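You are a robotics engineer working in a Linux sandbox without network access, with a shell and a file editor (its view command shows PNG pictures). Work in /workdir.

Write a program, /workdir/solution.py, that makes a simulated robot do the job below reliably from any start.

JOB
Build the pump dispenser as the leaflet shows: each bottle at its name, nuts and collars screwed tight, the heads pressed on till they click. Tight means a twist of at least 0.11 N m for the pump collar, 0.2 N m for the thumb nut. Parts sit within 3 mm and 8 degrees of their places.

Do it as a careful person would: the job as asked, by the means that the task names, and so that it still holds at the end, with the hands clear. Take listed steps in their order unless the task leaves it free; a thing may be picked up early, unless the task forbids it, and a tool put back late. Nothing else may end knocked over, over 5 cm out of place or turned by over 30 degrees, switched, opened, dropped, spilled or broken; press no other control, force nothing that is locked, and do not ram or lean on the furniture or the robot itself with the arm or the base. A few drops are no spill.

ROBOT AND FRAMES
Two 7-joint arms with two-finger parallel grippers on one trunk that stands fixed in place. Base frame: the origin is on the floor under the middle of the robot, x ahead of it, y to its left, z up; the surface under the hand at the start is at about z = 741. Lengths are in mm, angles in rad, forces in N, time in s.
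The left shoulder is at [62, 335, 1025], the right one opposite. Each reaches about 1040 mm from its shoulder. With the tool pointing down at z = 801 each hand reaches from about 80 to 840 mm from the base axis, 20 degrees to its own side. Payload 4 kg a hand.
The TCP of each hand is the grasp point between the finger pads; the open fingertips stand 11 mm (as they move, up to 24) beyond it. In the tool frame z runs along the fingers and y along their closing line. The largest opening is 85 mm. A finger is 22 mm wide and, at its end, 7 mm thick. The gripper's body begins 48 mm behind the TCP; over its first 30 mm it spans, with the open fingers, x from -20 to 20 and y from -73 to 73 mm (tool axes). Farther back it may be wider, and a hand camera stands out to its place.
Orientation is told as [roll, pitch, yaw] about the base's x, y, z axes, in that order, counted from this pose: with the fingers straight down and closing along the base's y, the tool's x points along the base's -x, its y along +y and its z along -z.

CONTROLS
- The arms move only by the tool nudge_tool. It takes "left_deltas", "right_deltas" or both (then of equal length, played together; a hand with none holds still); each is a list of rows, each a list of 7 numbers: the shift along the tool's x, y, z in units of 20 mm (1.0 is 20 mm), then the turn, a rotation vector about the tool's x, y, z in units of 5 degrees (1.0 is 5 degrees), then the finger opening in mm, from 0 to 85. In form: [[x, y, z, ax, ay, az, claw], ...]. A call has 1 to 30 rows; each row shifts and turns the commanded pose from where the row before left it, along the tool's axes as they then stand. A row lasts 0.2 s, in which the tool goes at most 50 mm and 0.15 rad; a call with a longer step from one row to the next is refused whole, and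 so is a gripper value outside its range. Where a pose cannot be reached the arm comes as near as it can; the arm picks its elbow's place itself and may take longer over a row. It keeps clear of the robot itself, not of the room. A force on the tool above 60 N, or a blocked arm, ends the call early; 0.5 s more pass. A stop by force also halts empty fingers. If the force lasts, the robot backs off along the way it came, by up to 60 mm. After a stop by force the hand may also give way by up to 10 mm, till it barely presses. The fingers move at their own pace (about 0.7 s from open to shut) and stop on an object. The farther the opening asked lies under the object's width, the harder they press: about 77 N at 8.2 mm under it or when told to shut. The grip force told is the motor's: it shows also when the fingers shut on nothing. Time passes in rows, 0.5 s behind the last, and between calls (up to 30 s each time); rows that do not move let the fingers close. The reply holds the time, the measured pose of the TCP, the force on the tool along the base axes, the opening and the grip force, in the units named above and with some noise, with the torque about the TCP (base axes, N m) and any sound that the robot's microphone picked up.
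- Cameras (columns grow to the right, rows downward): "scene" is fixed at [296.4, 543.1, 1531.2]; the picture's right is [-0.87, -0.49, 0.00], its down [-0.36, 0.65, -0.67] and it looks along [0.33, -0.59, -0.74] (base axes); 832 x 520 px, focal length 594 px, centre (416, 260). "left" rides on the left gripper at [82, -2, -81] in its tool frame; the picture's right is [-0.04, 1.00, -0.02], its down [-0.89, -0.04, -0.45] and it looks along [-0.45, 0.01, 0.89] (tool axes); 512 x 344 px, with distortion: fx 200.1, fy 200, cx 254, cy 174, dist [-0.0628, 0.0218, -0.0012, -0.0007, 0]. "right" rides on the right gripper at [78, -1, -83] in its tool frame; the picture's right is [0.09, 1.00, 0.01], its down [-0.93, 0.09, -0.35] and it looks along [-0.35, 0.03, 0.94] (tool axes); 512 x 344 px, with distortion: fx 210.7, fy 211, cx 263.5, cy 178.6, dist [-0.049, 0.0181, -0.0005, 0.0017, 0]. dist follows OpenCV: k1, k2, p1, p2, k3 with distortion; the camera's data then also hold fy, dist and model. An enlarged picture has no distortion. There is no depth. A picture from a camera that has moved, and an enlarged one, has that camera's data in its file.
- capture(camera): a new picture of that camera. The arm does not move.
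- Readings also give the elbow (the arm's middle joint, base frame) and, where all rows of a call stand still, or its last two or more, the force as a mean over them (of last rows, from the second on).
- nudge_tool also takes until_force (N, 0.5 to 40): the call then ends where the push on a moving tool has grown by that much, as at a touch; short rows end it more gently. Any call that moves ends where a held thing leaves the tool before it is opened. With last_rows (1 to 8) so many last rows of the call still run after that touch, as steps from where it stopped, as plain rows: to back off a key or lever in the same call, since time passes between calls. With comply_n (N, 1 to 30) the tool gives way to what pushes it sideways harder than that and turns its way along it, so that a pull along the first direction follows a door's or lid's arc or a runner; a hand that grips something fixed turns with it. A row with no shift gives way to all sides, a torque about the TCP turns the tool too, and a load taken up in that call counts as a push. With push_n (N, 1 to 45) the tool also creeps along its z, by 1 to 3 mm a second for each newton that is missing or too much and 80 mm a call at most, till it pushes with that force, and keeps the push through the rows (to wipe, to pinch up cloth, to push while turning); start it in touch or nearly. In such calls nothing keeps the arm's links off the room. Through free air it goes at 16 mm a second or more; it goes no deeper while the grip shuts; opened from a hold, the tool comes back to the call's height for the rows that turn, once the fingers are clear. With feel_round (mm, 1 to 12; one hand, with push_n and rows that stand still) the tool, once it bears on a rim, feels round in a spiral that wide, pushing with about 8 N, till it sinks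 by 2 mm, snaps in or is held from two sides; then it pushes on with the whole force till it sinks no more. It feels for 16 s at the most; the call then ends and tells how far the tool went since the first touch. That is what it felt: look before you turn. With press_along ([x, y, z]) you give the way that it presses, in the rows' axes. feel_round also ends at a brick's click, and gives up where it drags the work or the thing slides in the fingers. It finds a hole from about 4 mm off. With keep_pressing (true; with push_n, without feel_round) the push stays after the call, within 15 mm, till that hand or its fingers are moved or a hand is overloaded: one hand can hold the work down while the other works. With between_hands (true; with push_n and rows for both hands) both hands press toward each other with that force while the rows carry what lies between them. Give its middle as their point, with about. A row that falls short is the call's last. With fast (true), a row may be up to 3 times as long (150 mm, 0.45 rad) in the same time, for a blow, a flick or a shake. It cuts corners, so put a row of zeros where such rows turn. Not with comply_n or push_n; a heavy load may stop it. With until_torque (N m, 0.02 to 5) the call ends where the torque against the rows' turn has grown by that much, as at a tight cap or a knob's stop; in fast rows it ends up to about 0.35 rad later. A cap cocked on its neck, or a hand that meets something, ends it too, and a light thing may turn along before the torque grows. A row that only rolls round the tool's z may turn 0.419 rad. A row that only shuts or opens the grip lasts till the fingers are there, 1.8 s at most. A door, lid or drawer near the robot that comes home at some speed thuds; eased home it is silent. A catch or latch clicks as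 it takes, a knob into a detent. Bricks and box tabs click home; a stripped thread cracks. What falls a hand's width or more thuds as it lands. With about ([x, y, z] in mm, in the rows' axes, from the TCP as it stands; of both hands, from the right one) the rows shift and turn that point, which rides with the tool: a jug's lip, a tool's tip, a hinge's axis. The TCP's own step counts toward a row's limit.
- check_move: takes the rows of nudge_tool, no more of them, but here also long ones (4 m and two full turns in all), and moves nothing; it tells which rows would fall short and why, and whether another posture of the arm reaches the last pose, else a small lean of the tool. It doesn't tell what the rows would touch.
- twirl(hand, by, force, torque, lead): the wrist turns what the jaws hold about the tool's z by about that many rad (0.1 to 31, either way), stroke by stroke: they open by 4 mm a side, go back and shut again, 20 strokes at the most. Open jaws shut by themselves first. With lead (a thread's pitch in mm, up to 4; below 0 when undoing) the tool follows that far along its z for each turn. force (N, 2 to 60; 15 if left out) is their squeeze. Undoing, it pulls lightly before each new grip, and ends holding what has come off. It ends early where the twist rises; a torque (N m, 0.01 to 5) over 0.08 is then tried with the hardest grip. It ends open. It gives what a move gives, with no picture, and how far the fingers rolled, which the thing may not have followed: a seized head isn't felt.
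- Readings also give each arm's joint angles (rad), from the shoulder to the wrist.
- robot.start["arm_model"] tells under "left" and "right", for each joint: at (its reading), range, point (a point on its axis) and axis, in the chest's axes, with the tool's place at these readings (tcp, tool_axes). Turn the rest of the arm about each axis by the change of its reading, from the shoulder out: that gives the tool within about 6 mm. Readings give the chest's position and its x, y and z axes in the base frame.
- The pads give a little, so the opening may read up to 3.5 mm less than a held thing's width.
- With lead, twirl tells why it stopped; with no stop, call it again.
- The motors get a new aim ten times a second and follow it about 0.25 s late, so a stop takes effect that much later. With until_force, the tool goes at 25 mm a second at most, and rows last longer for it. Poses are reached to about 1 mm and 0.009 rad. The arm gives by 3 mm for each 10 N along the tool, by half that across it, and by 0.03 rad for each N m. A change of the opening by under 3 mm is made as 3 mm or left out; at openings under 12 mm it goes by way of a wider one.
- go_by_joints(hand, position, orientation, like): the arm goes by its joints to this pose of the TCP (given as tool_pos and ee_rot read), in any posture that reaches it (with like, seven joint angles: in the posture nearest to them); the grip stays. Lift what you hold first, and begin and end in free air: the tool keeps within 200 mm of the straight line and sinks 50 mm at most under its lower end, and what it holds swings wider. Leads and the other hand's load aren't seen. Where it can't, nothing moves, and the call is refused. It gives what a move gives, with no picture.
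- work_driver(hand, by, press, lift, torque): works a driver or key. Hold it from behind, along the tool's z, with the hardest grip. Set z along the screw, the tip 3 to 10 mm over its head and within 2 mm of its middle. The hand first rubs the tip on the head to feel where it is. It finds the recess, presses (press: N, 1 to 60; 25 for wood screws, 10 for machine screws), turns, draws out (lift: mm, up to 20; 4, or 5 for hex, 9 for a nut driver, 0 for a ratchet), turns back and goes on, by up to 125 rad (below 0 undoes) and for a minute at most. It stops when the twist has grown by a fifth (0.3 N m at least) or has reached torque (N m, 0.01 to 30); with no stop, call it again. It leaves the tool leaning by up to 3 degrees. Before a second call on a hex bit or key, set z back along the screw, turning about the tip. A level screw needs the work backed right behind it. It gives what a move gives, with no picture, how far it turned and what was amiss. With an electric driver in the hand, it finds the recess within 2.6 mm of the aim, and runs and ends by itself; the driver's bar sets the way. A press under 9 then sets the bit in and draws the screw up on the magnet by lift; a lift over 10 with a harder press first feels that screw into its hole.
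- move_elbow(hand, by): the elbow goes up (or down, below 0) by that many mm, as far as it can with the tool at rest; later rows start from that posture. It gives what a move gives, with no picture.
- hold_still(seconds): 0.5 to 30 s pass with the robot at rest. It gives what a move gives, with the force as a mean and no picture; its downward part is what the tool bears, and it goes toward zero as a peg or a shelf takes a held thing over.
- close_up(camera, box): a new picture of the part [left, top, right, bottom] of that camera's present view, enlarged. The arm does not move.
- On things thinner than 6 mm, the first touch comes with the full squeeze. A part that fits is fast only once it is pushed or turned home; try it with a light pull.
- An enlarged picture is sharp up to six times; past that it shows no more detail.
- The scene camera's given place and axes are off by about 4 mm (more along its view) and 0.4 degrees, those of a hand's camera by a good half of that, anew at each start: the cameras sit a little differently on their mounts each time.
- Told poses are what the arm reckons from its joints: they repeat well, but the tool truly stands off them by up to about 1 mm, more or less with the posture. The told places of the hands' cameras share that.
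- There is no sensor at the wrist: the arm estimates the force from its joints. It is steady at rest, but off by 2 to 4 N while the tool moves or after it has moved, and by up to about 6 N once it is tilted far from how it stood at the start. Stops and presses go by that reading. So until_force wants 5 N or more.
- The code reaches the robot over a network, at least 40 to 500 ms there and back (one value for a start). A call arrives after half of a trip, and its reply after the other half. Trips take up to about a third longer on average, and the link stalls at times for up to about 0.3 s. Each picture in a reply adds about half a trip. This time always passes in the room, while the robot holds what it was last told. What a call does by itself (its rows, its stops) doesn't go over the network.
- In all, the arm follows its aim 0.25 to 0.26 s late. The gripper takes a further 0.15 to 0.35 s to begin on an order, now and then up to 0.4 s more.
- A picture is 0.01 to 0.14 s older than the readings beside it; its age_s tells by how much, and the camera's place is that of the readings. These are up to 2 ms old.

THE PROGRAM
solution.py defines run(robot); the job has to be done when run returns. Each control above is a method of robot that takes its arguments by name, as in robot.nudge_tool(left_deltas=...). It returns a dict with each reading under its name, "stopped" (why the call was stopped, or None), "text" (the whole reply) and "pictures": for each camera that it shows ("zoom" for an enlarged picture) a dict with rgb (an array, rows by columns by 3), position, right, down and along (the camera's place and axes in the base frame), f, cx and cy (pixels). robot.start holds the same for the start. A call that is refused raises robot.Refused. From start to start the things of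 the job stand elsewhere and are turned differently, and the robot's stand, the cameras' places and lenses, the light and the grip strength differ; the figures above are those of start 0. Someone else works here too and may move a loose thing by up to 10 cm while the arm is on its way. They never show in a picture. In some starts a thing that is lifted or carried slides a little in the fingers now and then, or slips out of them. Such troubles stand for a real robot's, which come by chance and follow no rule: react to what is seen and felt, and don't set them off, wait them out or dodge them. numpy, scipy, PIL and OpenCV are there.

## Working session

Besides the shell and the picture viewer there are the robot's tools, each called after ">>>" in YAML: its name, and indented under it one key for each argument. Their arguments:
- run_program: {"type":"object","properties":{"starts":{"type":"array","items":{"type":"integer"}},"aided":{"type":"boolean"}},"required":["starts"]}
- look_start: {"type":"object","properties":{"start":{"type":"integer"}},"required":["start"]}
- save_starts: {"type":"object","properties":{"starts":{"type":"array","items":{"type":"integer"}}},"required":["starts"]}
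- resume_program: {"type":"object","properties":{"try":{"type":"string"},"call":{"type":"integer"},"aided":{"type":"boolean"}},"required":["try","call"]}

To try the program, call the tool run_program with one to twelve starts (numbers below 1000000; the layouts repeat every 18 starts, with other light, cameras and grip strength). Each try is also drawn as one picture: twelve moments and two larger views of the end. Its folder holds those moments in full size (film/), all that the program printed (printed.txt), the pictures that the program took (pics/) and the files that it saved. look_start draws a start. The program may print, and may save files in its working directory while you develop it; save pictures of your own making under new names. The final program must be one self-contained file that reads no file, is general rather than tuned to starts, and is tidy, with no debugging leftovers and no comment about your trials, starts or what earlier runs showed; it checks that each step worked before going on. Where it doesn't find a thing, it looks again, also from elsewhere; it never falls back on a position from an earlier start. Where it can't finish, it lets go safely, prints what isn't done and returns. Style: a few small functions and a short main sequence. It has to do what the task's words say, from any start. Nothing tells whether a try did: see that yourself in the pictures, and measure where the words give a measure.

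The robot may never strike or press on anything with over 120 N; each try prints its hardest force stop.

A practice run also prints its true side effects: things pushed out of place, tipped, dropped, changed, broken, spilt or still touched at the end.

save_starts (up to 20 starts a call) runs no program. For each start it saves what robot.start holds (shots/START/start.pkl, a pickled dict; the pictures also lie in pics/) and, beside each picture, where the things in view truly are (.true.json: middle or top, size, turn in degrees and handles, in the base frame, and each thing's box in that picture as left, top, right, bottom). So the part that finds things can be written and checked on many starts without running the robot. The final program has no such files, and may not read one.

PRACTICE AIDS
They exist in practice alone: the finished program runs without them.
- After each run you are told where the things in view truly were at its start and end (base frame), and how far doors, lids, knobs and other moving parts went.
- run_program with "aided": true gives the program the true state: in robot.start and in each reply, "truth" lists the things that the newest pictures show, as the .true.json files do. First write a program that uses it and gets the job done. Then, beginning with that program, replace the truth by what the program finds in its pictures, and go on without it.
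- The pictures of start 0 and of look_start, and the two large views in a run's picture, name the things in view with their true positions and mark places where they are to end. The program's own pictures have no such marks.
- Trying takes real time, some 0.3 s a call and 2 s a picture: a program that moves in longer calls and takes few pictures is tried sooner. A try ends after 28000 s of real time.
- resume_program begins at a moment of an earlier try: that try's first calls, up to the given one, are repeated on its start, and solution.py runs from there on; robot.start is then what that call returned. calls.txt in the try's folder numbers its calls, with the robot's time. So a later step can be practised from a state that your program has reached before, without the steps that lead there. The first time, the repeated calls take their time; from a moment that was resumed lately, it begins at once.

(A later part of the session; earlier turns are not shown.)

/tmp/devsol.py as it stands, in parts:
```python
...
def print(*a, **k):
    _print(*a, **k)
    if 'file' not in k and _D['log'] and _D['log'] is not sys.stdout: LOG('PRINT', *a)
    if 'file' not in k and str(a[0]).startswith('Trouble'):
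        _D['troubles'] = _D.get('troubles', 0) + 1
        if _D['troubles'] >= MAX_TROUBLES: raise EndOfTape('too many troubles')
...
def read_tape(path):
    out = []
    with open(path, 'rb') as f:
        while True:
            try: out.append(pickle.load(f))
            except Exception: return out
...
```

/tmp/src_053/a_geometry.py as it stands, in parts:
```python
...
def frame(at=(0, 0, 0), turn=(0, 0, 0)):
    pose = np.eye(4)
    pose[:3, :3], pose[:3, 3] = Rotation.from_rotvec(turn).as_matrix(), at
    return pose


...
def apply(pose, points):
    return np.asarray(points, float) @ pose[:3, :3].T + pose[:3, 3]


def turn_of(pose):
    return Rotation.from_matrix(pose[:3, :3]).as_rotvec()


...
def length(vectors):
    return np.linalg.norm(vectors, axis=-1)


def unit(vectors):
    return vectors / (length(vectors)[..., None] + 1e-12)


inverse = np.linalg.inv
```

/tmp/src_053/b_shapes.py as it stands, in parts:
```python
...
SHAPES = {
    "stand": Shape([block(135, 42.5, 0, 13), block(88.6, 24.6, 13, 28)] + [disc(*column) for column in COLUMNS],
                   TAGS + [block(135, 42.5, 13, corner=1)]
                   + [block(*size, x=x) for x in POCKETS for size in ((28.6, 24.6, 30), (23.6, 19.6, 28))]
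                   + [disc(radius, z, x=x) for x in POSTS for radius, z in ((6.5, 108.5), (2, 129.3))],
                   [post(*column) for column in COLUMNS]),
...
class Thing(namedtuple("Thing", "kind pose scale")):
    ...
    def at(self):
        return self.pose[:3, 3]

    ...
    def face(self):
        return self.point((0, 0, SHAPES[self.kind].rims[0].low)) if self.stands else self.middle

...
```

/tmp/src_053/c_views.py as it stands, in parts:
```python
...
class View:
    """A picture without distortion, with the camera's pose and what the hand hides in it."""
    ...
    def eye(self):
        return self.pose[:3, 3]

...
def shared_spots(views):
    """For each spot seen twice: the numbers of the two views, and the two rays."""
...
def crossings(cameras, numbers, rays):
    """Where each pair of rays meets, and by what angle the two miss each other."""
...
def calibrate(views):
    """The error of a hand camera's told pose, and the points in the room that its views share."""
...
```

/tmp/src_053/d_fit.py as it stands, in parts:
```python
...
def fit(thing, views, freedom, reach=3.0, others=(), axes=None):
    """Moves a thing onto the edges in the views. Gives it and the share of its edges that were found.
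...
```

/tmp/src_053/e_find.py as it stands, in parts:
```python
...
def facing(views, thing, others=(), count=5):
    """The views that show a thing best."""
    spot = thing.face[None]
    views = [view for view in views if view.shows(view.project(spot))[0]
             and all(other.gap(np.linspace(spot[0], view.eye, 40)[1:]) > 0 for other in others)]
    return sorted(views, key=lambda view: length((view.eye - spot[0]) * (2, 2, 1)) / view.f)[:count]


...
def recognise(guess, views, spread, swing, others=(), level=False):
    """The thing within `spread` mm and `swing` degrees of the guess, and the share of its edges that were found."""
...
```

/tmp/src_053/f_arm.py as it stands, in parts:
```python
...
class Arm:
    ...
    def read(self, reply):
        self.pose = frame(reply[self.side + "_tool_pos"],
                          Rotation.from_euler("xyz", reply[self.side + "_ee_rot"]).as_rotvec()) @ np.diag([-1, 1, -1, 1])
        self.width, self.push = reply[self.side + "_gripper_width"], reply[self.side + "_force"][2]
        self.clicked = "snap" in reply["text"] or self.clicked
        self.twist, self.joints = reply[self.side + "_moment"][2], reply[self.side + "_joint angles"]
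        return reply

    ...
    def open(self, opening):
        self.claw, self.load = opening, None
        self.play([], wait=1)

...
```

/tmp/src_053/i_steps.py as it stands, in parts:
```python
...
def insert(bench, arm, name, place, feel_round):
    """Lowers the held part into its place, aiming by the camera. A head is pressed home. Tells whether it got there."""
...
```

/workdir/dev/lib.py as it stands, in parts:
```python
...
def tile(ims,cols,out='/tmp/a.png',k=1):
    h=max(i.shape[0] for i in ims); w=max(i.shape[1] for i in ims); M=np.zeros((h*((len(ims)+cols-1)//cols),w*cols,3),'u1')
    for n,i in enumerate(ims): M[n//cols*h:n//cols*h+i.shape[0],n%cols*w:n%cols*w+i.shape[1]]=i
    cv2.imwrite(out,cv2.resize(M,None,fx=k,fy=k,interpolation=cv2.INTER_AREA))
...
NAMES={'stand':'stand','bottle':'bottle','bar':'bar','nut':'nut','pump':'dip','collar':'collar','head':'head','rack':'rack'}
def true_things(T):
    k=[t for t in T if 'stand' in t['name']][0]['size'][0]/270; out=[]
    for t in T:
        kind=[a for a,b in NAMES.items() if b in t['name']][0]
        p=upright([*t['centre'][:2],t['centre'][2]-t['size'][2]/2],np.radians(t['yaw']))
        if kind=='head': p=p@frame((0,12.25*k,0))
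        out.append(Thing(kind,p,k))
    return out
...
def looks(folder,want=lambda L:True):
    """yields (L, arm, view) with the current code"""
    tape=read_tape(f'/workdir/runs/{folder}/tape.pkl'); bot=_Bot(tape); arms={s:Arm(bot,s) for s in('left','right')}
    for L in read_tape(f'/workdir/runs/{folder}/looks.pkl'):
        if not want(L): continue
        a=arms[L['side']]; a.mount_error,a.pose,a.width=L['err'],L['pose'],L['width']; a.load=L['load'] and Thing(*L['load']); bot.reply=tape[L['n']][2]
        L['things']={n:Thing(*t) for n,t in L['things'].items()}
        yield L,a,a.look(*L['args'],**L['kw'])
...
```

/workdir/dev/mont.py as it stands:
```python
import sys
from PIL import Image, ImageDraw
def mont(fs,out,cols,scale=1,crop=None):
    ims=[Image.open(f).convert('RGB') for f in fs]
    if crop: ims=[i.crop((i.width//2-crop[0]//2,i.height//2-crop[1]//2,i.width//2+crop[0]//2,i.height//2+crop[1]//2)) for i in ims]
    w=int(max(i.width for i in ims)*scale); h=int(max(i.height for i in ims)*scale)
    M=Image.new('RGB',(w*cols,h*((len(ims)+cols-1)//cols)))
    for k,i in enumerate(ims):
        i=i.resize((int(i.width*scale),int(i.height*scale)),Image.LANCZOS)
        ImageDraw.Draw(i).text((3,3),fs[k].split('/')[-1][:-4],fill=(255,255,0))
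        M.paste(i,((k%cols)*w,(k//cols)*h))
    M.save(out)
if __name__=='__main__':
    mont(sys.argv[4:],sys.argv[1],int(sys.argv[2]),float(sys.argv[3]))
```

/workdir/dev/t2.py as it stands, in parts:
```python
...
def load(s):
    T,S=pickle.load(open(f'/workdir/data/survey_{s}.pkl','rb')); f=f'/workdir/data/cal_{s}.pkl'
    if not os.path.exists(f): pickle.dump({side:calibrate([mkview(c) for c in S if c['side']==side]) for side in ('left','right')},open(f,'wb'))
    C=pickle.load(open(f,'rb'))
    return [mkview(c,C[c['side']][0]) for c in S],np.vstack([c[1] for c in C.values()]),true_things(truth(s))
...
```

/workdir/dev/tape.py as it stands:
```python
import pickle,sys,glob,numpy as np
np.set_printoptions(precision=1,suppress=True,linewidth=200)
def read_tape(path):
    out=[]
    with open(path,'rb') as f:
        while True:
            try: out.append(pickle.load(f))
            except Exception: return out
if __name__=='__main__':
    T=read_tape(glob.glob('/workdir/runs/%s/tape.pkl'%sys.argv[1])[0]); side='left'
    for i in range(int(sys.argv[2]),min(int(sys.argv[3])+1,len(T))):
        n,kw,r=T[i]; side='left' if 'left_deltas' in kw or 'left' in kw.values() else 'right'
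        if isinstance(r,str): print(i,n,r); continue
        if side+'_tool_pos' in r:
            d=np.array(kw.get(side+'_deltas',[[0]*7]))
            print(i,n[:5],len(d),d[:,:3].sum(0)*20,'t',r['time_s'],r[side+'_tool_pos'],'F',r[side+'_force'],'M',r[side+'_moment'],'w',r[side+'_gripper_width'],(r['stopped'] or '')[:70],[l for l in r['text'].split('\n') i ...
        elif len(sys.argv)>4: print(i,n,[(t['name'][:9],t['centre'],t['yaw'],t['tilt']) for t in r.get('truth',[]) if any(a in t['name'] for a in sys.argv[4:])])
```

```bash
cd /workdir; cat > dev/endtilt.py <<'EOF'
import sys; sys.path.insert(0,'/workdir/dev'); from tape import read_tape
for d in sys.argv[1:]:
    L=read_tape(f'/workdir/{d}/looks.pkl')[-1]; T=L['truth']; s=[t for t in T if 'stand' in t['name']]
    print(d,'stand',s and s[0]['yaw'],[(t['name'].split()[-1],t['tilt'],*([t['yaw']] if 'head' in t['name'] else [])) for t in T if t['tilt']>0 or 'head' in t['name']])
EOF
python3 dev/endtilt.py runs/053_*; grep -v "find\|twirl" runs/053_start1020/log.txt | awk '$1<=480' | cut -c1-170 | head -150
```

```text
runs/053_start1012 stand -92.0 [('head', 0, -91.0), ('head', 0, -89.0), ('head', 0, -93.0)]
runs/053_start1013 stand -85.0 [('head', 0, -85.0), ('head', 0, -86.0), ('head', 0, -83.0)]
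runs/053_start1014 stand -86.0 [('head', 0, -85.0), ('head', 0, -86.0), ('head', 0, -89.0)]
runs/053_start1015 stand -91.0 [('head', 0, -90.0), ('head', 0, -89.0), ('head', 0, -89.0)]
runs/053_start1016 stand -102.0 [('head', 0, -102.0), ('head', 1, -102.0), ('head', 0, -103.0)]
runs/053_start1017 stand -91.0 [('head', 0, -92.0), ('head', 0, -92.0), ('head', 0, -92.0)]
runs/053_start1018 stand -92.0 [('head', 0, -90.0), ('head', 0, -91.0), ('head', 0, -90.0)]
runs/053_start1019 stand -105.0 [('head', 0, -102.0), ('head', 0, -103.0), ('head', 0, -106.0)]
runs/053_start1020 stand -117.0 [('head', 0, -118.0), ('head', 0, -116.0), ('head', 0, -118.0)]
runs/053_start1021 stand -113.0 [('head', 0, -112.0), ('head', 1, -113.0), ('head', 0, -114.0)]
runs/053_start1022 stand -82.0 [('head', 1, -81.0), ('head', 0, -84.0), ('head', 0, -83.0)]
runs/053_start1023 stand -114.0 [('head', 0, -115.0), ('head', 0, -113.0), ('head', 0, -113.0)]
   0    0.0 TAKE_STOCK
   0    0.0    ! UNFOLD left [-0.365, 0.482, -0.848, 1.595, 0.377, 1.236, 2.588]
   2    7.0 SURVEY left
  21   47.0    ! UNFOLD right [-0.808, 0.201, -0.473, 1.714, 0.098, 1.244, 0.311]
  23   51.7 SURVEY right
  42   90.0 DRAW_STAND_NEAR
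  44  124.4    see stand@[713.1  80.6 730.9] y-100.8 l0.0 moved [ 1.7 -0.5  0. ] 0.1 share 0.53
  46  128.9    feel False off [-0.9 -0.1 -0.8] push -1.2
  48  131.9    shut 12.4 at [697.4  53.3 774.8] roll -1.0
  53  139.6    see stand@[679.3  65.3 730.9] y-109.9 l0.0 moved [-0.7  0.4  0. ] 0.1 share 0.55
  53  139.6 FIT_PART bottle 1 bottle -60
  53  139.6 PICK_UP bottle 1 left side-60 tilt0
  56  148.3    see bottle@[594.3 438.3 730.9] y45.3 l0.0 moved [-0.1  0.2  0. ] -1.3 share 0.91
  58  152.2    feel False off [0.1 0.3 0.4] push 0.5
  59  153.7    shut 22.9 at [594.4 438.6 852. ] roll 0.5
  62  157.1 INSERT left bottle 1 -60 False
  64  162.5    hand bottle shift [-0.1  0.2  0.6] turn [0.1 0.1 0.5] share 0.85
  64  162.5    hand bottle shift [-0.4  0.2  0.9] turn [0.1 0.3 0.5] share 0.82
  64  162.5       true in tool [ 1.  -0.5 51.7] yaw -119 tilt 0
  65  162.5    see stand@[677.1  63.9 730.9] y-110.0 l0.0 moved [-2.2 -1.3  0. ] -0.2 share 0.71
  69  169.7    feel False off [0.5 0.1 4.9] push 6.0
  73  175.0    see bottle@[697.9 119.6 744.7] y70.5 l0.0 moved [0. 0. 0.] 0.5 share 0.90
  73  175.0 FIT_PART bottle 2 bottle 0
  73  175.0 PICK_UP bottle 2 left side90 tilt0
  75  179.0    see bottle@[691.  410.3 730.9] y-96.7 l0.0 moved [-0.2 -0.3  0. ] -3.5 share 0.87
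  77  183.0    feel False off [ 0.  -0.  -0.7] push -0.2
  80  187.3    shut 22.9 at [690.3 410.  851.1] roll 0.3
  83  190.7 INSERT left bottle 2 0 False
  85  196.4    hand bottle shift [ 0.3  0.3 -0.2] turn [0.3 0.5 0. ] share 0.78
  85  196.4    hand bottle shift [ 0.5  0.2 -0.4] turn [0.3 0.4 0. ] share 0.80
  85  196.4       true in tool [ 2.  -0.3 50.4] yaw -89 tilt 0
  86  196.4    see stand@[677.   64.6 730.9] y-110.0 l0.0 moved [-0.6  0.5  0. ] 0.0 share 0.69
  90  203.6    feel False off [ 0.3 -0.3  4.9] push 6.5
  94  209.0    see bottle@[677.3  64.4 744.7] y-108.1 l0.0 moved [0.  0.1 0. ] 2.0 share 0.81
  94  209.0 FIT_PART bottle 3 bottle 60
  94  209.0 PICK_UP bottle 3 left side-120 tilt0
  96  212.5    see bottle@[723.4 265.9 730.9] y136.4 l0.0 moved [ 0.2 -0.2  0. ] -0.4 share 0.79
  98  216.3    feel False off [ 0.5 -1.2  1.1] push 0.4
 101  220.7    shut 22.9 at [723.8 266.3 851.4] roll -0.3
 104  224.1 INSERT left bottle 3 60 False
 106  229.7    hand bottle shift [-0.5 -0.  -0. ] turn [ 0.1  0.1 -0. ] share 0.76
 106  229.7    hand bottle shift [-1.  -0.2  0.6] turn [-0.   0.4 -0.4] share 0.73
 106  229.7       true in tool [-0.6 -0.5 51.3] yaw -59 tilt 0
 107  229.7    see stand@[676.9  65.1 730.9] y-109.9 l0.0 moved [-0.4  0.7  0. ] 0.1 share 0.67
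 111  237.2    feel False off [ 0.8 -0.   4.9] push 6.0
 115  242.5    see bottle@[657.3   9.2 744.7] y70.1 l0.0 moved [-0.3 -0.3  0. ] 0.0 share 0.86
 115  242.5 FIT_PART bar 1 bar 0
 115  242.5 PICK_UP bar 1 right side0 tilt15
 118  253.3    see bar@[504.6 250.9 741.9] y59.3 l6.7 moved [2.2 1.7 2. ] 0.1 share 0.71
 120  257.4    feel False off [-1.2  0.4 -0.4] push -0.8
 123  261.7    shut 37.6 at [504.  244.7 766.7] roll 0.2
 126  265.3 INSERT right bar 1 0 False
 128  268.5    hand bar shift [-0.4  0.2 -0. ] turn [-0.3  0.3  0.3] share 0.93
 128  268.5    hand bar shift [-0.4  0.2  0. ] turn [-0.3  0.5  0.3] share 0.91
 128  268.5       true in tool [-3.6 -0.  13.8] yaw 0 tilt 5
 129  268.5    see stand@[682.   64.7 730.9] y-110.8 l0.0 moved [ 4.5 -0.1  0. ] -0.9 share 0.39
 129  268.5 PRINT Trouble: the stand is not where it was
 129  268.5 WITHDRAW
 130  271.7 FIT_PART bar 1 bar 0
 130  271.7 SURVEY left
 149  310.8    see pump@[ 851.1 -134.4  742.7] y-178.2 l0.0 moved [-3.4 -1.1  0. ] 0.0 share 0.55
 149  310.8    see pump@[ 846.5 -181.7  742.7] y-35.7 l0.0 moved [-3.6 -1.   0. ] 0.0 share 0.78
 149  310.8 SET_DOWN right
 152  350.8    hand bar shift [0.1 0.1 0.1] turn [-0.2  0.   0. ] share 0.90
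 152  350.8    hand bar shift [0.1 0.1 0.1] turn [-0.2  0.   0. ] share 0.89
 152  350.8       true in tool [-3.5  0.  14. ] yaw 1 tilt 3
 154  355.5    feel False off [-0.2  0.3  3.1] push 1.1
 156  358.3 PICK_UP bar 1 right side0 tilt15
 158  360.3    see bar@[505.8 250.5 742.2] y58.7 l6.8 moved [ 1.2 -0.4  0.3] -0.6 share 0.71
 160  364.5    feel False off [-0.1 -0.3 -0.7] push -1.1
 163  368.6    shut 37.6 at [505.4 244.8 767.1] roll 0.1
 166  372.2 INSERT right bar 1 0 False
 168  375.3    hand bar shift [-0.2  0.4  0.5] turn [-0.2  0.2  0. ] share 0.94
 168  375.3    hand bar shift [-0.3  0.4  0.7] turn [-0.2  0.3  0. ] share 0.94
 168  375.3       true in tool [-4.3 -0.5 13.8] yaw 0 tilt 4
 169  375.3    see stand@[681.2  64.9 730.9] y-110.7 l0.0 moved [3.6 0.3 0. ] -0.7 share 0.37
 169  375.3 PRINT Trouble: the stand is not where it was
 169  375.3 WITHDRAW
 170  378.6 FIT_PART bar 1 bar 0
 170  378.6 SURVEY left
 189  417.8    see nut@[467.9 -94.9 730.9] y0.0 l0.0 moved [-0.8  0.1  0. ] 0.0 share 0.64
 189  417.8    see pump@[ 851.3 -134.4  742.7] y-178.2 l0.0 moved [-3.3 -1.   0. ] 0.0 share 0.74
 189  417.8    see pump@[ 846.6 -181.6  742.7] y-35.7 l0.0 moved [-3.5 -0.9  0. ] 0.0 share 0.78
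 189  417.8 SET_DOWN right
 192  456.9    hand bar shift [ 0.  -0.5 -0.3] turn [-0.1 -0.  -0.2] share 0.91
 192  456.9    hand bar shift [ 0.1 -0.5 -0.4] turn [-0.1 -0.1 -0.2] share 0.91
 192  456.9       true in tool [-3.9  0.3 14.1] yaw 1 tilt 4
 195  462.9    feel False off [0.6 0.5 3. ] push 1.6
 197  466.1 PICK_UP bar 1 right side0 tilt15
 199  468.1    see bar@[507.2 250.8 742.9] y58.5 l5.9 moved [1.4 0.2 0.7] -0.2 share 0.70
 201  472.2    feel False off [-0.5 -0.3  0. ] push -1.3
 203  475.1    shut 37.6 at [506.5 245.1 768.2] roll 0.1
 206  478.6 INSERT right bar 1 0 False
 208  481.8    hand bar shift [-0.3  0.3  0.8] turn [-0.1 -0.1 -0. ] share 0.96
 208  481.8    hand bar shift [-0.4  0.3  0.9] turn [-0.1 -0.  -0. ] share 0.94
 208  481.8       true in tool [-4.2 -0.7 15.2] yaw 0 tilt 3
 209  481.8    see stand@[681.   65.3 730.9] y-109.4 l0.0 moved [3.5 0.8 0. ] 0.6 share 0.52
 212  489.2    feel True off [ 0.1  0.6 33.3] push -0.6
 219  497.8    nudges [+4 z892.4 F4] [+4 z892.4 F7] [+4 z892.3 F11] [-3 z892.3 F9] [-3 z892.4 F6]
 219  497.8 INSERT right bar 1 0 True
 221  500.4    hand bar shift [-0.3 -0.1  0.1] turn [-0.1 -0.4 -0. ] share 0.96
 221  500.4    hand bar shift [-0.3 -0.1  0.2] turn [-0.1 -0.5 -0. ] share 0.96
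 221  500.4       true in tool [-4.3 -0.6 15.3] yaw 0 tilt 3
 222  500.4    see stand@[680.5  65.4 730.9] y-109.6 l0.0 moved [-0.5  0.2  0. ] -0.2 share 0.53
 226  509.4    feel True off [ 0.3 -0.5 33.2] push -0.3
 230  529.6    nudges [+4 z892.4 F4] [+4 z892.4 F8] [+4 z892.4 F12]
 230  529.6    round ['the right tool went since the first touch: [4.7, 0.4, 1.1]']
 232  532.6 INSERT right bar 1 0 True
 234  535.1    hand bar shift [-0.1  0.3  0.1] turn [-0.1 -0.3 -0. ] share 0.98
 234  535.1    hand bar shift [-0.   0.3  0.1] turn [-0.1 -0.4 -0. ] share 0.98
 234  535.1       true in tool [-4.7 -0.8 14.2] yaw 0 tilt 2
 235  535.1    see stand@[680.6  65.3 730.9] y-109.7 l0.0 moved [ 0.2 -0.1  0. ] -0.0 share 0.55
 239  543.9    feel True off [ 0.3 -0.1 32.9] push -0.1
 243  564.6    nudges [+4 z892.2 F4] [+4 z892.2 F7] [+4 z892.2 F11]
 243  564.6    round ['the right tool went since the first touch: [5.0, 0.6, 1.1]']
 245  567.5 SET_DOWN right
 247  570.8    hand bar shift [ 0.2 -0.2 -0.3] turn [-0.1 -0.3 -0. ] share 0.96
 247  570.8    hand bar shift [ 0.3 -0.2 -0.4] turn [-0.1 -0.4 -0. ] share 0.97
 247  570.8       true in tool [-4.8  0.6 14.3] yaw 2 tilt 4
 250  576.9    feel False off [ 1.2 -0.3  2.4] push 0.9
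 252  579.8 PRINT Trouble: the bar 1 does not go into its place
 252  579.8 WITHDRAW
 253  581.5 FIT_PART bar 1 bar 0
 253  581.5 SURVEY left
 272  621.8 SURVEY right
 291  660.4 TRACK_DOWN bar 1
 298  710.2    suspects 36s bar@[506.8 248.8 739.2] y58.6 l3.3 0.64 | bar@[506.8 248.8 739.2] y58.6 l3.3 0.64 | bar@[506.8 248.8 739.2] y58.6 l3.4 0.64 |
 298  710.2 PICK_UP bar 1 left side0 tilt-7
 300  743.6    see bar@[507.3 248.6 740.6] y58.6 l3.8 moved [ 0.4 -0.2  1.4] -0.0 share 0.96
 302  747.8    feel False off [-0.   0.   0.3] push -1.7
 305  752.2    shut 37.2 at [508.6 248.5 765.1] roll -1.0
 308  755.8 INSERT left bar 1 0 False
 311  764.0    hand bar shift [-0.7  0.3  0.3] turn [ 0.  -0.2  0.1] share 0.95
 311  764.0    hand bar shift [-0.7  0.3  0.5] turn [ 0.  -0.3  0.1] share 0.95
 311  764.0       true in tool [ 0.2 -0.6 11.5] yaw 0 tilt 0
 312  764.0    see stand@[678.   65.1 730.9] y-110.1 l0.0 moved [0.4 0.4 0. ] -0.0 share 0.76
 315  772.9    feel True off [ 0.7 -0.6  6.4] push -0.5
 319  777.9    see bar@[678.8  64.7 837.8] y-109.9 l0.0 moved [0.  0.3 0. ] 0.2 share 0.68
 319  777.9 FIT_PART nut 1 nut -116
 319  777.9 PICK_UP nut 1 left side0 tilt0
 321  788.5    see nut@[611.8 298.6 730.9] y0.0 l0.0 moved [-0.3 -0.2  0. ] 0.0 share 0.93
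 323  792.6    feel False off [ 0.4 -0.4 -0.2] push -0.2
 326  796.8    shut 24.8 at [611.5 298.2 757.7] roll -0.1
 329  800.0 INSERT left nut 1 -116 False
 331  803.0    hand nut shift [-0.4  1.1  0.2] turn [-0.  -0.1 -0. ] share 0.96
 331  803.0    hand nut shift [-1.3  1.1  1.5] turn [-0.1 -1.3 -0. ] share 0.98
 331  803.0       true in tool [ 1.  -0.   9.5] yaw -65 tilt 1
 332  803.0    see bar@[677.7  62.7 837.8] y-109.9 l0.0 moved [-1.1 -2.   0. ] -0.0 share 0.82
 336  810.2    feel False off [0.2 0.3 2.7] push 3.0
 338  813.3 SCREW_DOWN nut 1 -116
```

```bash
cd /workdir; grep -v "find\|twirl" runs/053_start1020/log.txt | awk '$1>338' | grep -E "see|Trouble|INSERT|feel True|round" | cut -c1-130 | head -70; cat > /tmp/t.py <<'EOF'
exec(open('/workdir/dev/lib.py').read())
for d in sorted(glob.glob('runs/053_*')):
    d=d[5:]; X=list(looks(d,lambda L:L['n']<=44 and not L['args']))
    for side in ('left','right'):
        V=[v for L,a,v in X if L['side']==side][:9]
        told=np.array([v.told for v in V]); numbers,rays=shared_spots(V); e,pts=calibrate(V)
        p,m=crossings(told@e,numbers,rays); g=(abs(m)<.005)&(abs(p[:,2]-830)<170)
        tb=[L for L in read_tape(f'runs/{d}/looks.pkl')][-1]['table']; on=g&(abs(p[:,2]-tb)<6)
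        print(d[9:],side,len(m),len(pts),'table pts',on.sum(),'rms %.2f'%(1000*np.median(abs(m[g]))),e[:3,3],np.degrees(turn_of(e)),'bright %.0f'%np.mean([v.rgb.mean() for v in V]))
EOF
python3 /tmp/t.py
```

```text
 342  826.1    feel True off [-0.1 -0.3 30. ] push -0.5
 348  835.8    see nut@[719.5 174.1 851.9] y-4.9 l0.0 moved [2.7 3.7 0. ] 0.0 share 0.87
 376 1074.5    see bar@[680.5  64.6 837.8] y-110.7 l0.0 moved [-0.1 -2.1  0. ] -0.8 share 0.76
 377 1074.5    see nut@[720.7 172.8 845.7] y-5.7 l0.0 moved [-0.1  1.3  0. ] 0.0 share 0.91
 380 1091.1    see nut@[469.9 -95.  730.9] y0.0 l0.0 moved [ 1.1 -0.   0. ] 0.0 share 0.94
 386 1099.6 INSERT right nut 2 116 False
 389 1102.6    see bar@[683.2  67.3 837.8] y-110.2 l0.0 moved [2.8 1.3 0. ] 0.5 share 0.50
 391 1107.5    feel True off [ 0.1 -0.4  6.9] push -0.4
 397 1123.2    feel True off [ 1.  -0.3 30.4] push 1.4
 403 1133.0    see nut@[644.6 -40.5 851.9] y-5.2 l0.0 moved [ 0.8 -0.3  0. ] 0.0 share 0.72
 443 1379.3    see bar@[684.1  67.  837.8] y-111.2 l0.0 moved [0.1 0.3 0. ] -0.9 share 0.61
 444 1379.3    see nut@[643.  -40.3 845.7] y-6.2 l0.0 moved [ 0.1 -0.8  0. ] 0.0 share 0.78
 447 1388.0    see pump@[ 853.1 -133.9  742.7] y-178.2 l0.0 moved [-1.4 -0.6  0. ] 0.0 share 0.71
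 455 1401.5 INSERT right pump 1 -60 False
 458 1406.1    see bar@[684.8  65.1 837.8] y-110.5 l0.0 moved [ 0.6 -1.1  0. ] 0.6 share 0.53
 459 1406.1    see bottle@[705.3 120.9 744.7] y72.3 l0.0 moved [-0.2  0.4  0. ] 2.3 share 0.91
 466 1421.8    see pump@[706.5 120.4 767.4] y-155.5 l0.0 moved [ 1.4 -1.6  0. ] 0.0 share 0.87
 468 1426.1    see pump@[ 849.3 -180.9  742.7] y-35.7 l0.0 moved [-0.8 -0.3  0. ] 0.0 share 0.85
 476 1439.6 INSERT right pump 2 0 False
 479 1444.3    see bar@[684.6  66.9 837.8] y-111.0 l0.0 moved [-1.2  1.8  0. ] -0.4 share 0.44
 480 1444.3    see bottle@[683.6  66.4 744.7] y-107.5 l0.0 moved [-1.  -0.4  0. ] 1.6 share 0.86
 488 1461.8    see pump@[685.   66.9 767.4] y-6.0 l0.0 moved [ 0.6 -0.   0. ] 0.0 share 0.85
 490 1465.9    see pump@[ 845.1 -227.8  742.7] y35.6 l0.0 moved [-0.6  0.2  0. ] 0.0 share 0.86
 498 1478.8 INSERT right pump 3 60 False
 501 1483.5    see bar@[684.3  66.3 837.8] y-111.1 l0.0 moved [-0.7 -0.6  0. ] -0.1 share 0.46
 502 1483.5    see bottle@[662.9  10.7 744.7] y69.0 l0.0 moved [-0.1 -0.5  0. ] 0.0 share 0.91
 510 1500.7    see pump@[664.6  11.1 767.4] y53.9 l0.0 moved [ 0.3 -0.3  0. ] 0.0 share 0.96
 513 1511.1    see collar@[566.4 -77.  730.9] y0.0 l0.0 moved [-2.4 -0.2  0. ] 0.0 share 0.88
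 521 1523.1 INSERT left collar 1 -60 False
 524 1527.7    see bar@[681.2  64.9 837.8] y-111.4 l0.0 moved [-4.6 -1.4  0. ] -0.3 share 0.86
 525 1527.7    see pump@[704.6 119.6 767.4] y-156.4 l0.0 moved [ 1.8 -0.3  0. ] 0.0 share 0.81
 527 1534.2    feel True off [-0.2 -0.   5.3] push 1.4
 533 1549.2    feel True off [ 0.7 -0.6 29.1] push 0.5
 539 1558.8    see collar@[706.1 121.4 856.7] y8.6 l0.0 moved [1.6 1.8 0. ] 0.0 share 0.88
 556 1682.9    see bar@[686.4  65.1 837.8] y-113.0 l0.0 moved [ 1.9 -1.3  0. ] -1.6 share 0.79
 557 1682.9    see collar@[709.5 120.  847. ] y7.0 l0.0 moved [0.1 0.6 0. ] 0.0 share 0.86
 560 1690.9    see collar@[ 678.  -202.6  730.9] y0.0 l0.0 moved [0.  0.9 0. ] 0.0 share 0.99
 568 1703.0 INSERT right collar 2 0 False
 571 1708.1    see bar@[688.7  65.3 837.8] y-112.5 l0.0 moved [ 2.2 -0.4  0. ] 0.6 share 0.41
 571 1708.1 PRINT Trouble: the bar 1 is not where it was
 597 1787.3    feel True off [-0.3 -0.3  3.3] push -0.6
 601 1792.6    see collar@[ 679.3 -202.8  730.9] y0.0 l0.0 moved [ 1.3 -0.2  0. ] 0.0 share 0.79
 607 1802.1 INSERT right collar 2 0 False
 610 1807.1    see bar@[689.5  67.2 837.8] y-112.4 l0.0 moved [2.6 2.2 0. ] 0.6 share 0.38
 610 1807.1 PRINT Trouble: the bar 1 is not where it was
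 630 1849.7    see head@[ 463.6 -168.7  730.9] y-102.9 l0.0 moved [-1.6 -0.9  0. ] 1.5 share 0.47
 636 1888.9    feel True off [ 0.  -0.   3.9] push -0.9
 640 1893.8    see collar@[ 680.3 -202.6  730.9] y0.0 l0.0 moved [1.  0.2 0. ] 0.0 share 0.90
 648 1905.6 INSERT right collar 2 0 False
 651 1910.7    see bar@[689.5  66.9 837.8] y-112.4 l0.0 moved [2.7 1.5 0. ] 0.6 share 0.38
 651 1910.7 PRINT Trouble: the bar 1 is not where it was
 671 1953.2    see head@[ 464.4 -168.1  730.9] y-101.1 l0.0 moved [-0.8 -0.3  0. ] 3.3 share 0.54
 681 1995.4    see collar@[ 682.5 -203.4  730.9] y0.0 l0.0 moved [ 2.1 -0.8  0. ] 0.0 share 0.86
 689 2007.6 INSERT right collar 2 0 False
 692 2012.6    see bar@[689.4  66.8 837.8] y-112.4 l0.0 moved [2.7 1.8 0. ] 0.7 share 0.39
 692 2012.6 PRINT Trouble: the bar 1 is not where it was
 721 2096.2    see collar@[ 684.2 -202.9  730.9] y0.0 l0.0 moved [1.7 0.6 0. ] 0.0 share 0.98
 729 2108.0 INSERT right collar 2 0 False
 732 2113.1    see bar@[689.6  67.3 837.8] y-112.4 l0.0 moved [2.8 2.3 0. ] 0.6 share 0.39
 732 2113.1 PRINT Trouble: the bar 1 is not where it was
 757 2191.1    feel True off [ 0.7 -0.8  4.1] push -0.5
 761 2196.0    see collar@[ 685.3 -202.7  730.9] y0.0 l0.0 moved [1.2 0.1 0. ] 0.0 share 0.94
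 769 2208.6 INSERT right collar 2 0 False
 772 2213.7    see bar@[689.2  67.1 837.8] y-112.4 l0.0 moved [2.6 2.7 0. ] 0.8 share 0.42
 773 2213.7    see pump@[689.5  67.8 767.4] y-7.4 l0.0 moved [0.3 0.8 0. ] 0.0 share 0.71
 775 2220.4    feel True off [ 0.2 -0.5  6.3] push 0.5
 781 2235.2    feel True off [ 0.5  0.1 30.1] push -1.5
 788 2245.7    see collar@[690.6  69.1 856.7] y22.6 l0.0 moved [0.9 1.8 0. ] 0.0 share 0.89
 807 2370.9    see bar@[688.6  65.6 837.8] y-113.4 l0.0 moved [-2.  -3.5  0. ] -1.0 share 0.77
 808 2370.9    see collar@[688.8  66.3 846.9] y21.6 l0.0 moved [0.2 0.7 0. ] 0.0 share 0.86
1012 left 3150 688 table pts 103 rms 0.94 [ 2.  -1.8  0.3] [0.1 0.1 0. ] bright 76
1012 right 2306 490 table pts 46 rms 0.83 [-1.7  0.7  1.2] [-0.1  0.1 -0. ] bright 62
1013 left 2006 215 table pts 109 rms 1.20 [-2.4  2.2  5.3] [0.1 0.  0.1] bright 117
1013 right 3417 1024 table pts 266 rms 0.72 [-0.7 -0.2  2.3] [-0.1  0.3  0.1] bright 110
1014 left 3147 677 table pts 109 rms 0.77 [ 1.2 -1.1  2.5] [-0.   0.   0.1] bright 102
1014 right 3566 857 table pts 289 rms 0.82 [-2.4  1.   4.9] [-0.2  0.1  0.1] bright 103
1015 left 2983 550 table pts 214 rms 0.95 [-0.6 -0.9 -0.5] [-0.1 -0.2  0.2] bright 96
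1015 right 2241 501 table pts 124 rms 1.04 [ 1.7 -2.3 -1.4] [-0.3  0.  -0. ] bright 85
1016 left 2214 640 table pts 296 rms 0.76 [-1.5  0.8  2.5] [ 0.1 -0.2 -0.1] bright 80
1016 right 3063 581 table pts 83 rms 1.02 [-1.7  0.3 -2.7] [ 0.   0.  -0.2] bright 85
1017 left 2486 330 table pts 64 rms 1.18 [-0.6 -0.8  3.8] [-0.1 -0.2 -0.1] bright 75
1017 right 3122 835 table pts 89 rms 0.86 [-1.8  0.3  5.6] [ 0.2  0.4 -0.1] bright 90
1018 left 2382 411 table pts 143 rms 0.97 [0.3 0.2 2.2] [ 0.2 -0.2 -0.2] bright 100
1018 right 2633 619 table pts 278 rms 0.91 [-1.3  1.1  6.2] [-0.  -0.  -0.1] bright 98
1019 left 3713 824 table pts 47 rms 0.84 [ 2.8 -1.   1.7] [-0.2  0.1  0.3] bright 113
1019 right 2645 464 table pts 107 rms 1.01 [ 0.1  0.2 -3. ] [ 0.1  0.  -0.1] bright 106
1020 left 3701 1053 table pts 198 rms 0.71 [-1.1 -1.4  2.5] [ 0.1 -0.1 -0. ] bright 116
1020 right 1846 309 table pts 94 rms 1.14 [-1.2 -1.3  2.3] [-0.2 -0.2  0.1] bright 93
1021 left 3177 782 table pts 122 rms 0.89 [-0.4 -0.8 -0.9] [-0.1  0.1 -0.1] bright 81
1021 right 2563 482 table pts 152 rms 0.99 [ 1.  -1.8  2.7] [ 0.  -0.  -0.1] bright 94
1022 left 2592 428 table pts 99 rms 1.01 [1.1 2.4 2.2] [ 0.3  0.  -0.4] bright 105
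1022 right 3550 958 table pts 236 rms 0.87 [-0.8  0.1  1.1] [0.1 0.2 0.2] bright 97
1023 left 1919 332 table pts 96 rms 0.78 [ 1.2 -1.3 -1.8] [-0.2 -0.2  0. ] bright 85
1023 right 2631 709 table pts 174 rms 0.82 [-0.6 -0.7 -1.2] [-0.1  0.1  0.2] bright 80
```

```bash
cd /workdir; ls dev; python3 dev/mont.py /tmp/a.png 2 1 runs/053_start1020/dbg/0129* runs/053_start1020/dbg/0610* runs/053_start1020/dbg/0118* runs/053_start1020/dbg/0524*
```

```text
an.py
an1.py
an2.py
an3.py
arm0.py
base0.py
build.sh
cal0.pkl
cases.py
crop.py
e1.py
e10.py
e11.py
e12.py
e13.py
e2.py
e3.py
e4.py
e5.py
e6.py
e7.py
e8.py
e9.py
ed.py
endtilt.py
exp.sh
exp11.py
exp_base.py
geo0.pkl
geo0E.pkl
geo1.py
geo2.py
h1.py
h2.py
h3.py
h4.py
h5.py
harvest.py
hl.sh
hooks.py
hp.py
ht.py
j2.py
jj.py
l1.py
lf.py
lf1.py
lf2.py
lib.py
look_hook.py
mkexp.py
mont.py
plan_view.py
rakes.py
rp.py
s11.py
s12.py
s13.py
sim_fall.py
sim_plan.py
sum.sh
t1.py
t2.py
t3.py
t4.py
t5.py
tape.py
top.py
tr.py
tt.py
w1.py
x_drop.py
x_drop2.py
x_flip.py
x_jam.py
x_oldreach.py
x_posture.py
x_round.py
x_shapes.py
x_skew.py
x_tilt.py
x_torque.py
x_turn.py
```

View /tmp/a.png

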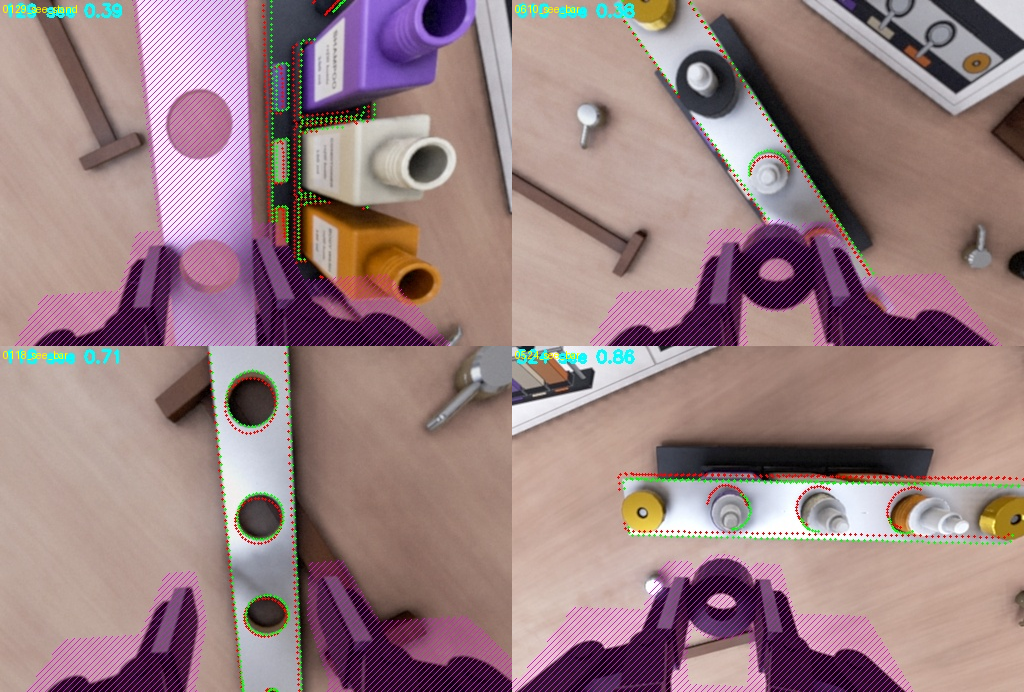

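```bash
cd /workdir
cat > dev/cal_cache.py <<'EOF'
exec(open('/workdir/dev/lib.py').read())
os.makedirs('/tmp/cal',exist_ok=True)
for d in sys.argv[1:]:
    if os.path.exists(f'/tmp/cal/{d}.pkl') or not os.path.exists(f'runs/{d}/looks.pkl'): continue
    G=[]; S=[]; T0={}
    for L,a,v in looks(d,lambda L:L['args'] and not L['kw'] or L['n']<=44):
        if not L['args']:
            if len(S)<18:
                S.append((a.side,v.told,v.f,v.middle,v.rgb,v.open)); T0.update({(t['name'],*t['centre']):t for t in L['truth']})
            continue
        if L['kw'] or not L['truth']: continue
        name=[n for n,t in L['things'].items() if SHAPES[t.kind].rims and length(t.face-L['args'][0])<.01 and n not in L['missing']]
        if not name: continue
        name=name[0]; t=L['things'][name]
        if t.kind not in ('bottle','nut','collar') or t.lean>.01: continue
        T=[x for x in L['truth'] if NAMES[t.kind] in x['name'] and length(np.array(x['centre'])-t.middle)<12 and x['tilt']<2]
        if not T: continue
        others=[o for n,o in L['things'].items() if n!=name and n not in L['missing'] and not (a.load and o.kind==a.load.kind and n not in L['seats'])]
        s,share=recognise(t,[v],8,10,others,level=True)
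        if share>.6: G.append((a.side,v.told,unit(apply(inverse(v.pose),s.face)),T[0]['centre'][:2],(s.face[2]-L['table'])/t.scale,name in L['seats']))
    pickle.dump((S,G,list(T0.values())),open(f'/tmp/cal/{d}.pkl','wb')); print(d,len(S),len(G),flush=True)
EOF
export OMP_NUM_THREADS=1 OPENBLAS_NUM_THREADS=1; ls runs | grep -E "^(039|040|042|043|046|053)" > /tmp/l.txt; wc -l /tmp/l.txt; time (cat /tmp/l.txt | xargs -P2 -n4 timeout 560 python3 dev/cal_cache.py | tr '\n' ';')
```

```text
38 /tmp/l.txt
039_start30 18 27;040_start44 18 27;039_start33 18 27;040_start45 18 23;040_start46 18 26;039_start42 18 26;040_start47 18 28;039_start43 18 27;042_start56 18 20;040_start49 18 26;042_start59 18 27;040_start50 18 27;042_start54 18 27;043_start52 18 28;042_start55 18 28;043_start53 18 27;046_start1002 18 27;043_start56 18 23;046_start1003 18 27;043_start57 18 19;043_start58 18 25;046_start1005 18 27;043_start74 18 24;046_start1006 18 27;053_start1014 18 25;046_start1008 18 29;046_start1011 18 22;053_start1015 18 27;053_start1012 18 27;053_start1016 18 27;053_start1013 18 26;053_start1017 18 23;053_start1018 18 28;053_start1022 18 28;053_start1019 18 27;053_start1023 18 27;053_start1020 18 32;053_start1021 18 26;
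real	0m28.995s
user	0m49.379s
sys	0m4.566s
```

```bash
cd /workdir; cat > dev/cal_eval.py <<'EOF'
exec(open('/workdir/dev/lib.py').read())
class A_: 
    def __init__(s,side): s.side=side; s.sign=1 if side=='left' else -1
def load(d):
    S,G,T=pickle.load(open(f'/tmp/cal/{d}.pkl','rb')); V=[]
    for side,told,f,mid,rgb,op in S:
        v=View.__new__(View); v.told=v.pose=told; v.f,v.middle,v.rgb,v.open,v.telling=f,mid,rgb,op,np.ones_like(op); v.arm=A_(side)
        v.tone=cv2.GaussianBlur(np.sqrt(rgb.astype(np.float32)+4),(0,0),.7); V.append(v)
    return V,G,T
def matches(d,V):
    p=f'/tmp/cal/{d}.m'
    if not os.path.exists(p): pickle.dump(shared_spots(V),open(p,'wb'))
    return pickle.load(open(p,'rb'))
def true_stand(T):
    return [t for t in true_things([x for x in T if 'stand' in x['name']])][0]
def errors(G,E,table,scale):
    out={'left':[],'right':[]}
    for side,told,ray,xy,h,seated in G:
        P=told@E[side=='right']; r=P[:3,:3]@ray; p=P[:3,3]+r*(table+h*scale-P[2,3])/r[2]; out[side].append(p[:2]-xy)
    return [np.array(out[s]).reshape(-1,2) for s in out]
def judge(V,G,T,E):
    for v in V: v.pose=v.told@E[v.arm.side=='right']
    g=true_stand(T); s,share=fit(g,facing(V,g,count=10),(4,4,3,0,0,3,3),4)
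    return [np.sqrt((e**2).sum(1).mean()) for e in errors(G,E,s.at[2],s.scale)],s.at[2]-g.at[2],share
def solve(V,numbers,rays,prior=np.full(6,10.),cross=True,tol=.0012):
    told=np.array([v.told for v in V]); own=np.array([v.arm.side=='right' for v in V])*1
    points,miss=crossings(told,numbers,rays); good=(abs(miss)<.03)&(abs(points[:,2]-830)<170)
    if not cross: good&=own[numbers[:,0]]==own[numbers[:,1]]
    numbers,rays=numbers[good],rays[good]
    E=lambda x:np.array([frame(y[:3],y[3:]/500) for y in x.reshape(2,6)])
    f=lambda x:np.r_[crossings(told@E(x)[own],numbers,rays)[1]/tol,x/np.tile(prior,2)]
    x=least_squares(f,np.zeros(12),loss='soft_l1').x; x=least_squares(f,x,loss='cauchy').x
    return E(x)
D=open('/tmp/l.txt').read().split()
def report(methods,D=D,show=True):
    R=[]
    for d in D:
        V,G,T=load(d); m=matches(d,V); row=[judge(V,G,T,f(V,*m)) for f in methods.values()]
        R.append([[*r[0],r[1],r[2]] for r in row])
        if show: print(d[9:].rjust(5),*['| %.1f %.1f z%+.1f %.2f'%tuple(r) for r in R[-1]],flush=True)
    R=np.array(R)
    for i,k in enumerate(methods): e=R[:,i,:2]; print(k,'rms %.2f'%np.sqrt(np.nanmean(e**2)),'worst',np.sort(e[np.isfinite(e)])[-4:],'z %.2f+-%.2f'%(R[:,i,2].mean(),R[:,i,2].std()),'share %.3f'%R[:,i,3].mean())
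EOF
cat > /tmp/t.py <<'EOF'
exec(open('/workdir/dev/cal_eval.py').read())
report({'none':lambda V,n,r:np.array([np.eye(4)]*2),'own':lambda V,n,r:solve(V,n,r,cross=False),'joint':solve})
EOF
time python3 /tmp/t.py
```

```text
Traceback (most recent call last):
  File "/tmp/t.py", line 2, in <module>
    report({'none':lambda V,n,r:np.array([np.eye(4)]*2),'own':lambda V,n,r:solve(V,n,r,cross=False),'joint':solve})
    ~~~~~~^^^^^^^^^^^^^^^^^^^^^^^^^^^^^^^^^^^^^^^^^^^^^^^^^^^^^^^^^^^^^^^^^^^^^^^^^^^^^^^^^^^^^^^^^^^^^^^^^^^^^^^^^
  File "<string>", line 38, in report
  File "<string>", line 23, in judge
  File "/workdir/src/e_find.py", line 86, in facing
    views = [view for view in views if view.shows(view.project(spot))[0]
                                                  ~~~~~~~~~~~~^^^^^^
  File "/workdir/src/c_views.py", line 30, in project
    local = (points - self.eye) @ self.pose[:3, :3]
                      ^^^^^^^^
  File "/workdir/src/c_views.py", line 27, in eye
    return self.pose[:3, 3]
           ~~~~~~~~~^^^^^^^
IndexError: index 3 is out of bounds for axis 1 with size 2

real	0m1.930s
user	0m2.968s
sys	0m0.171s
```

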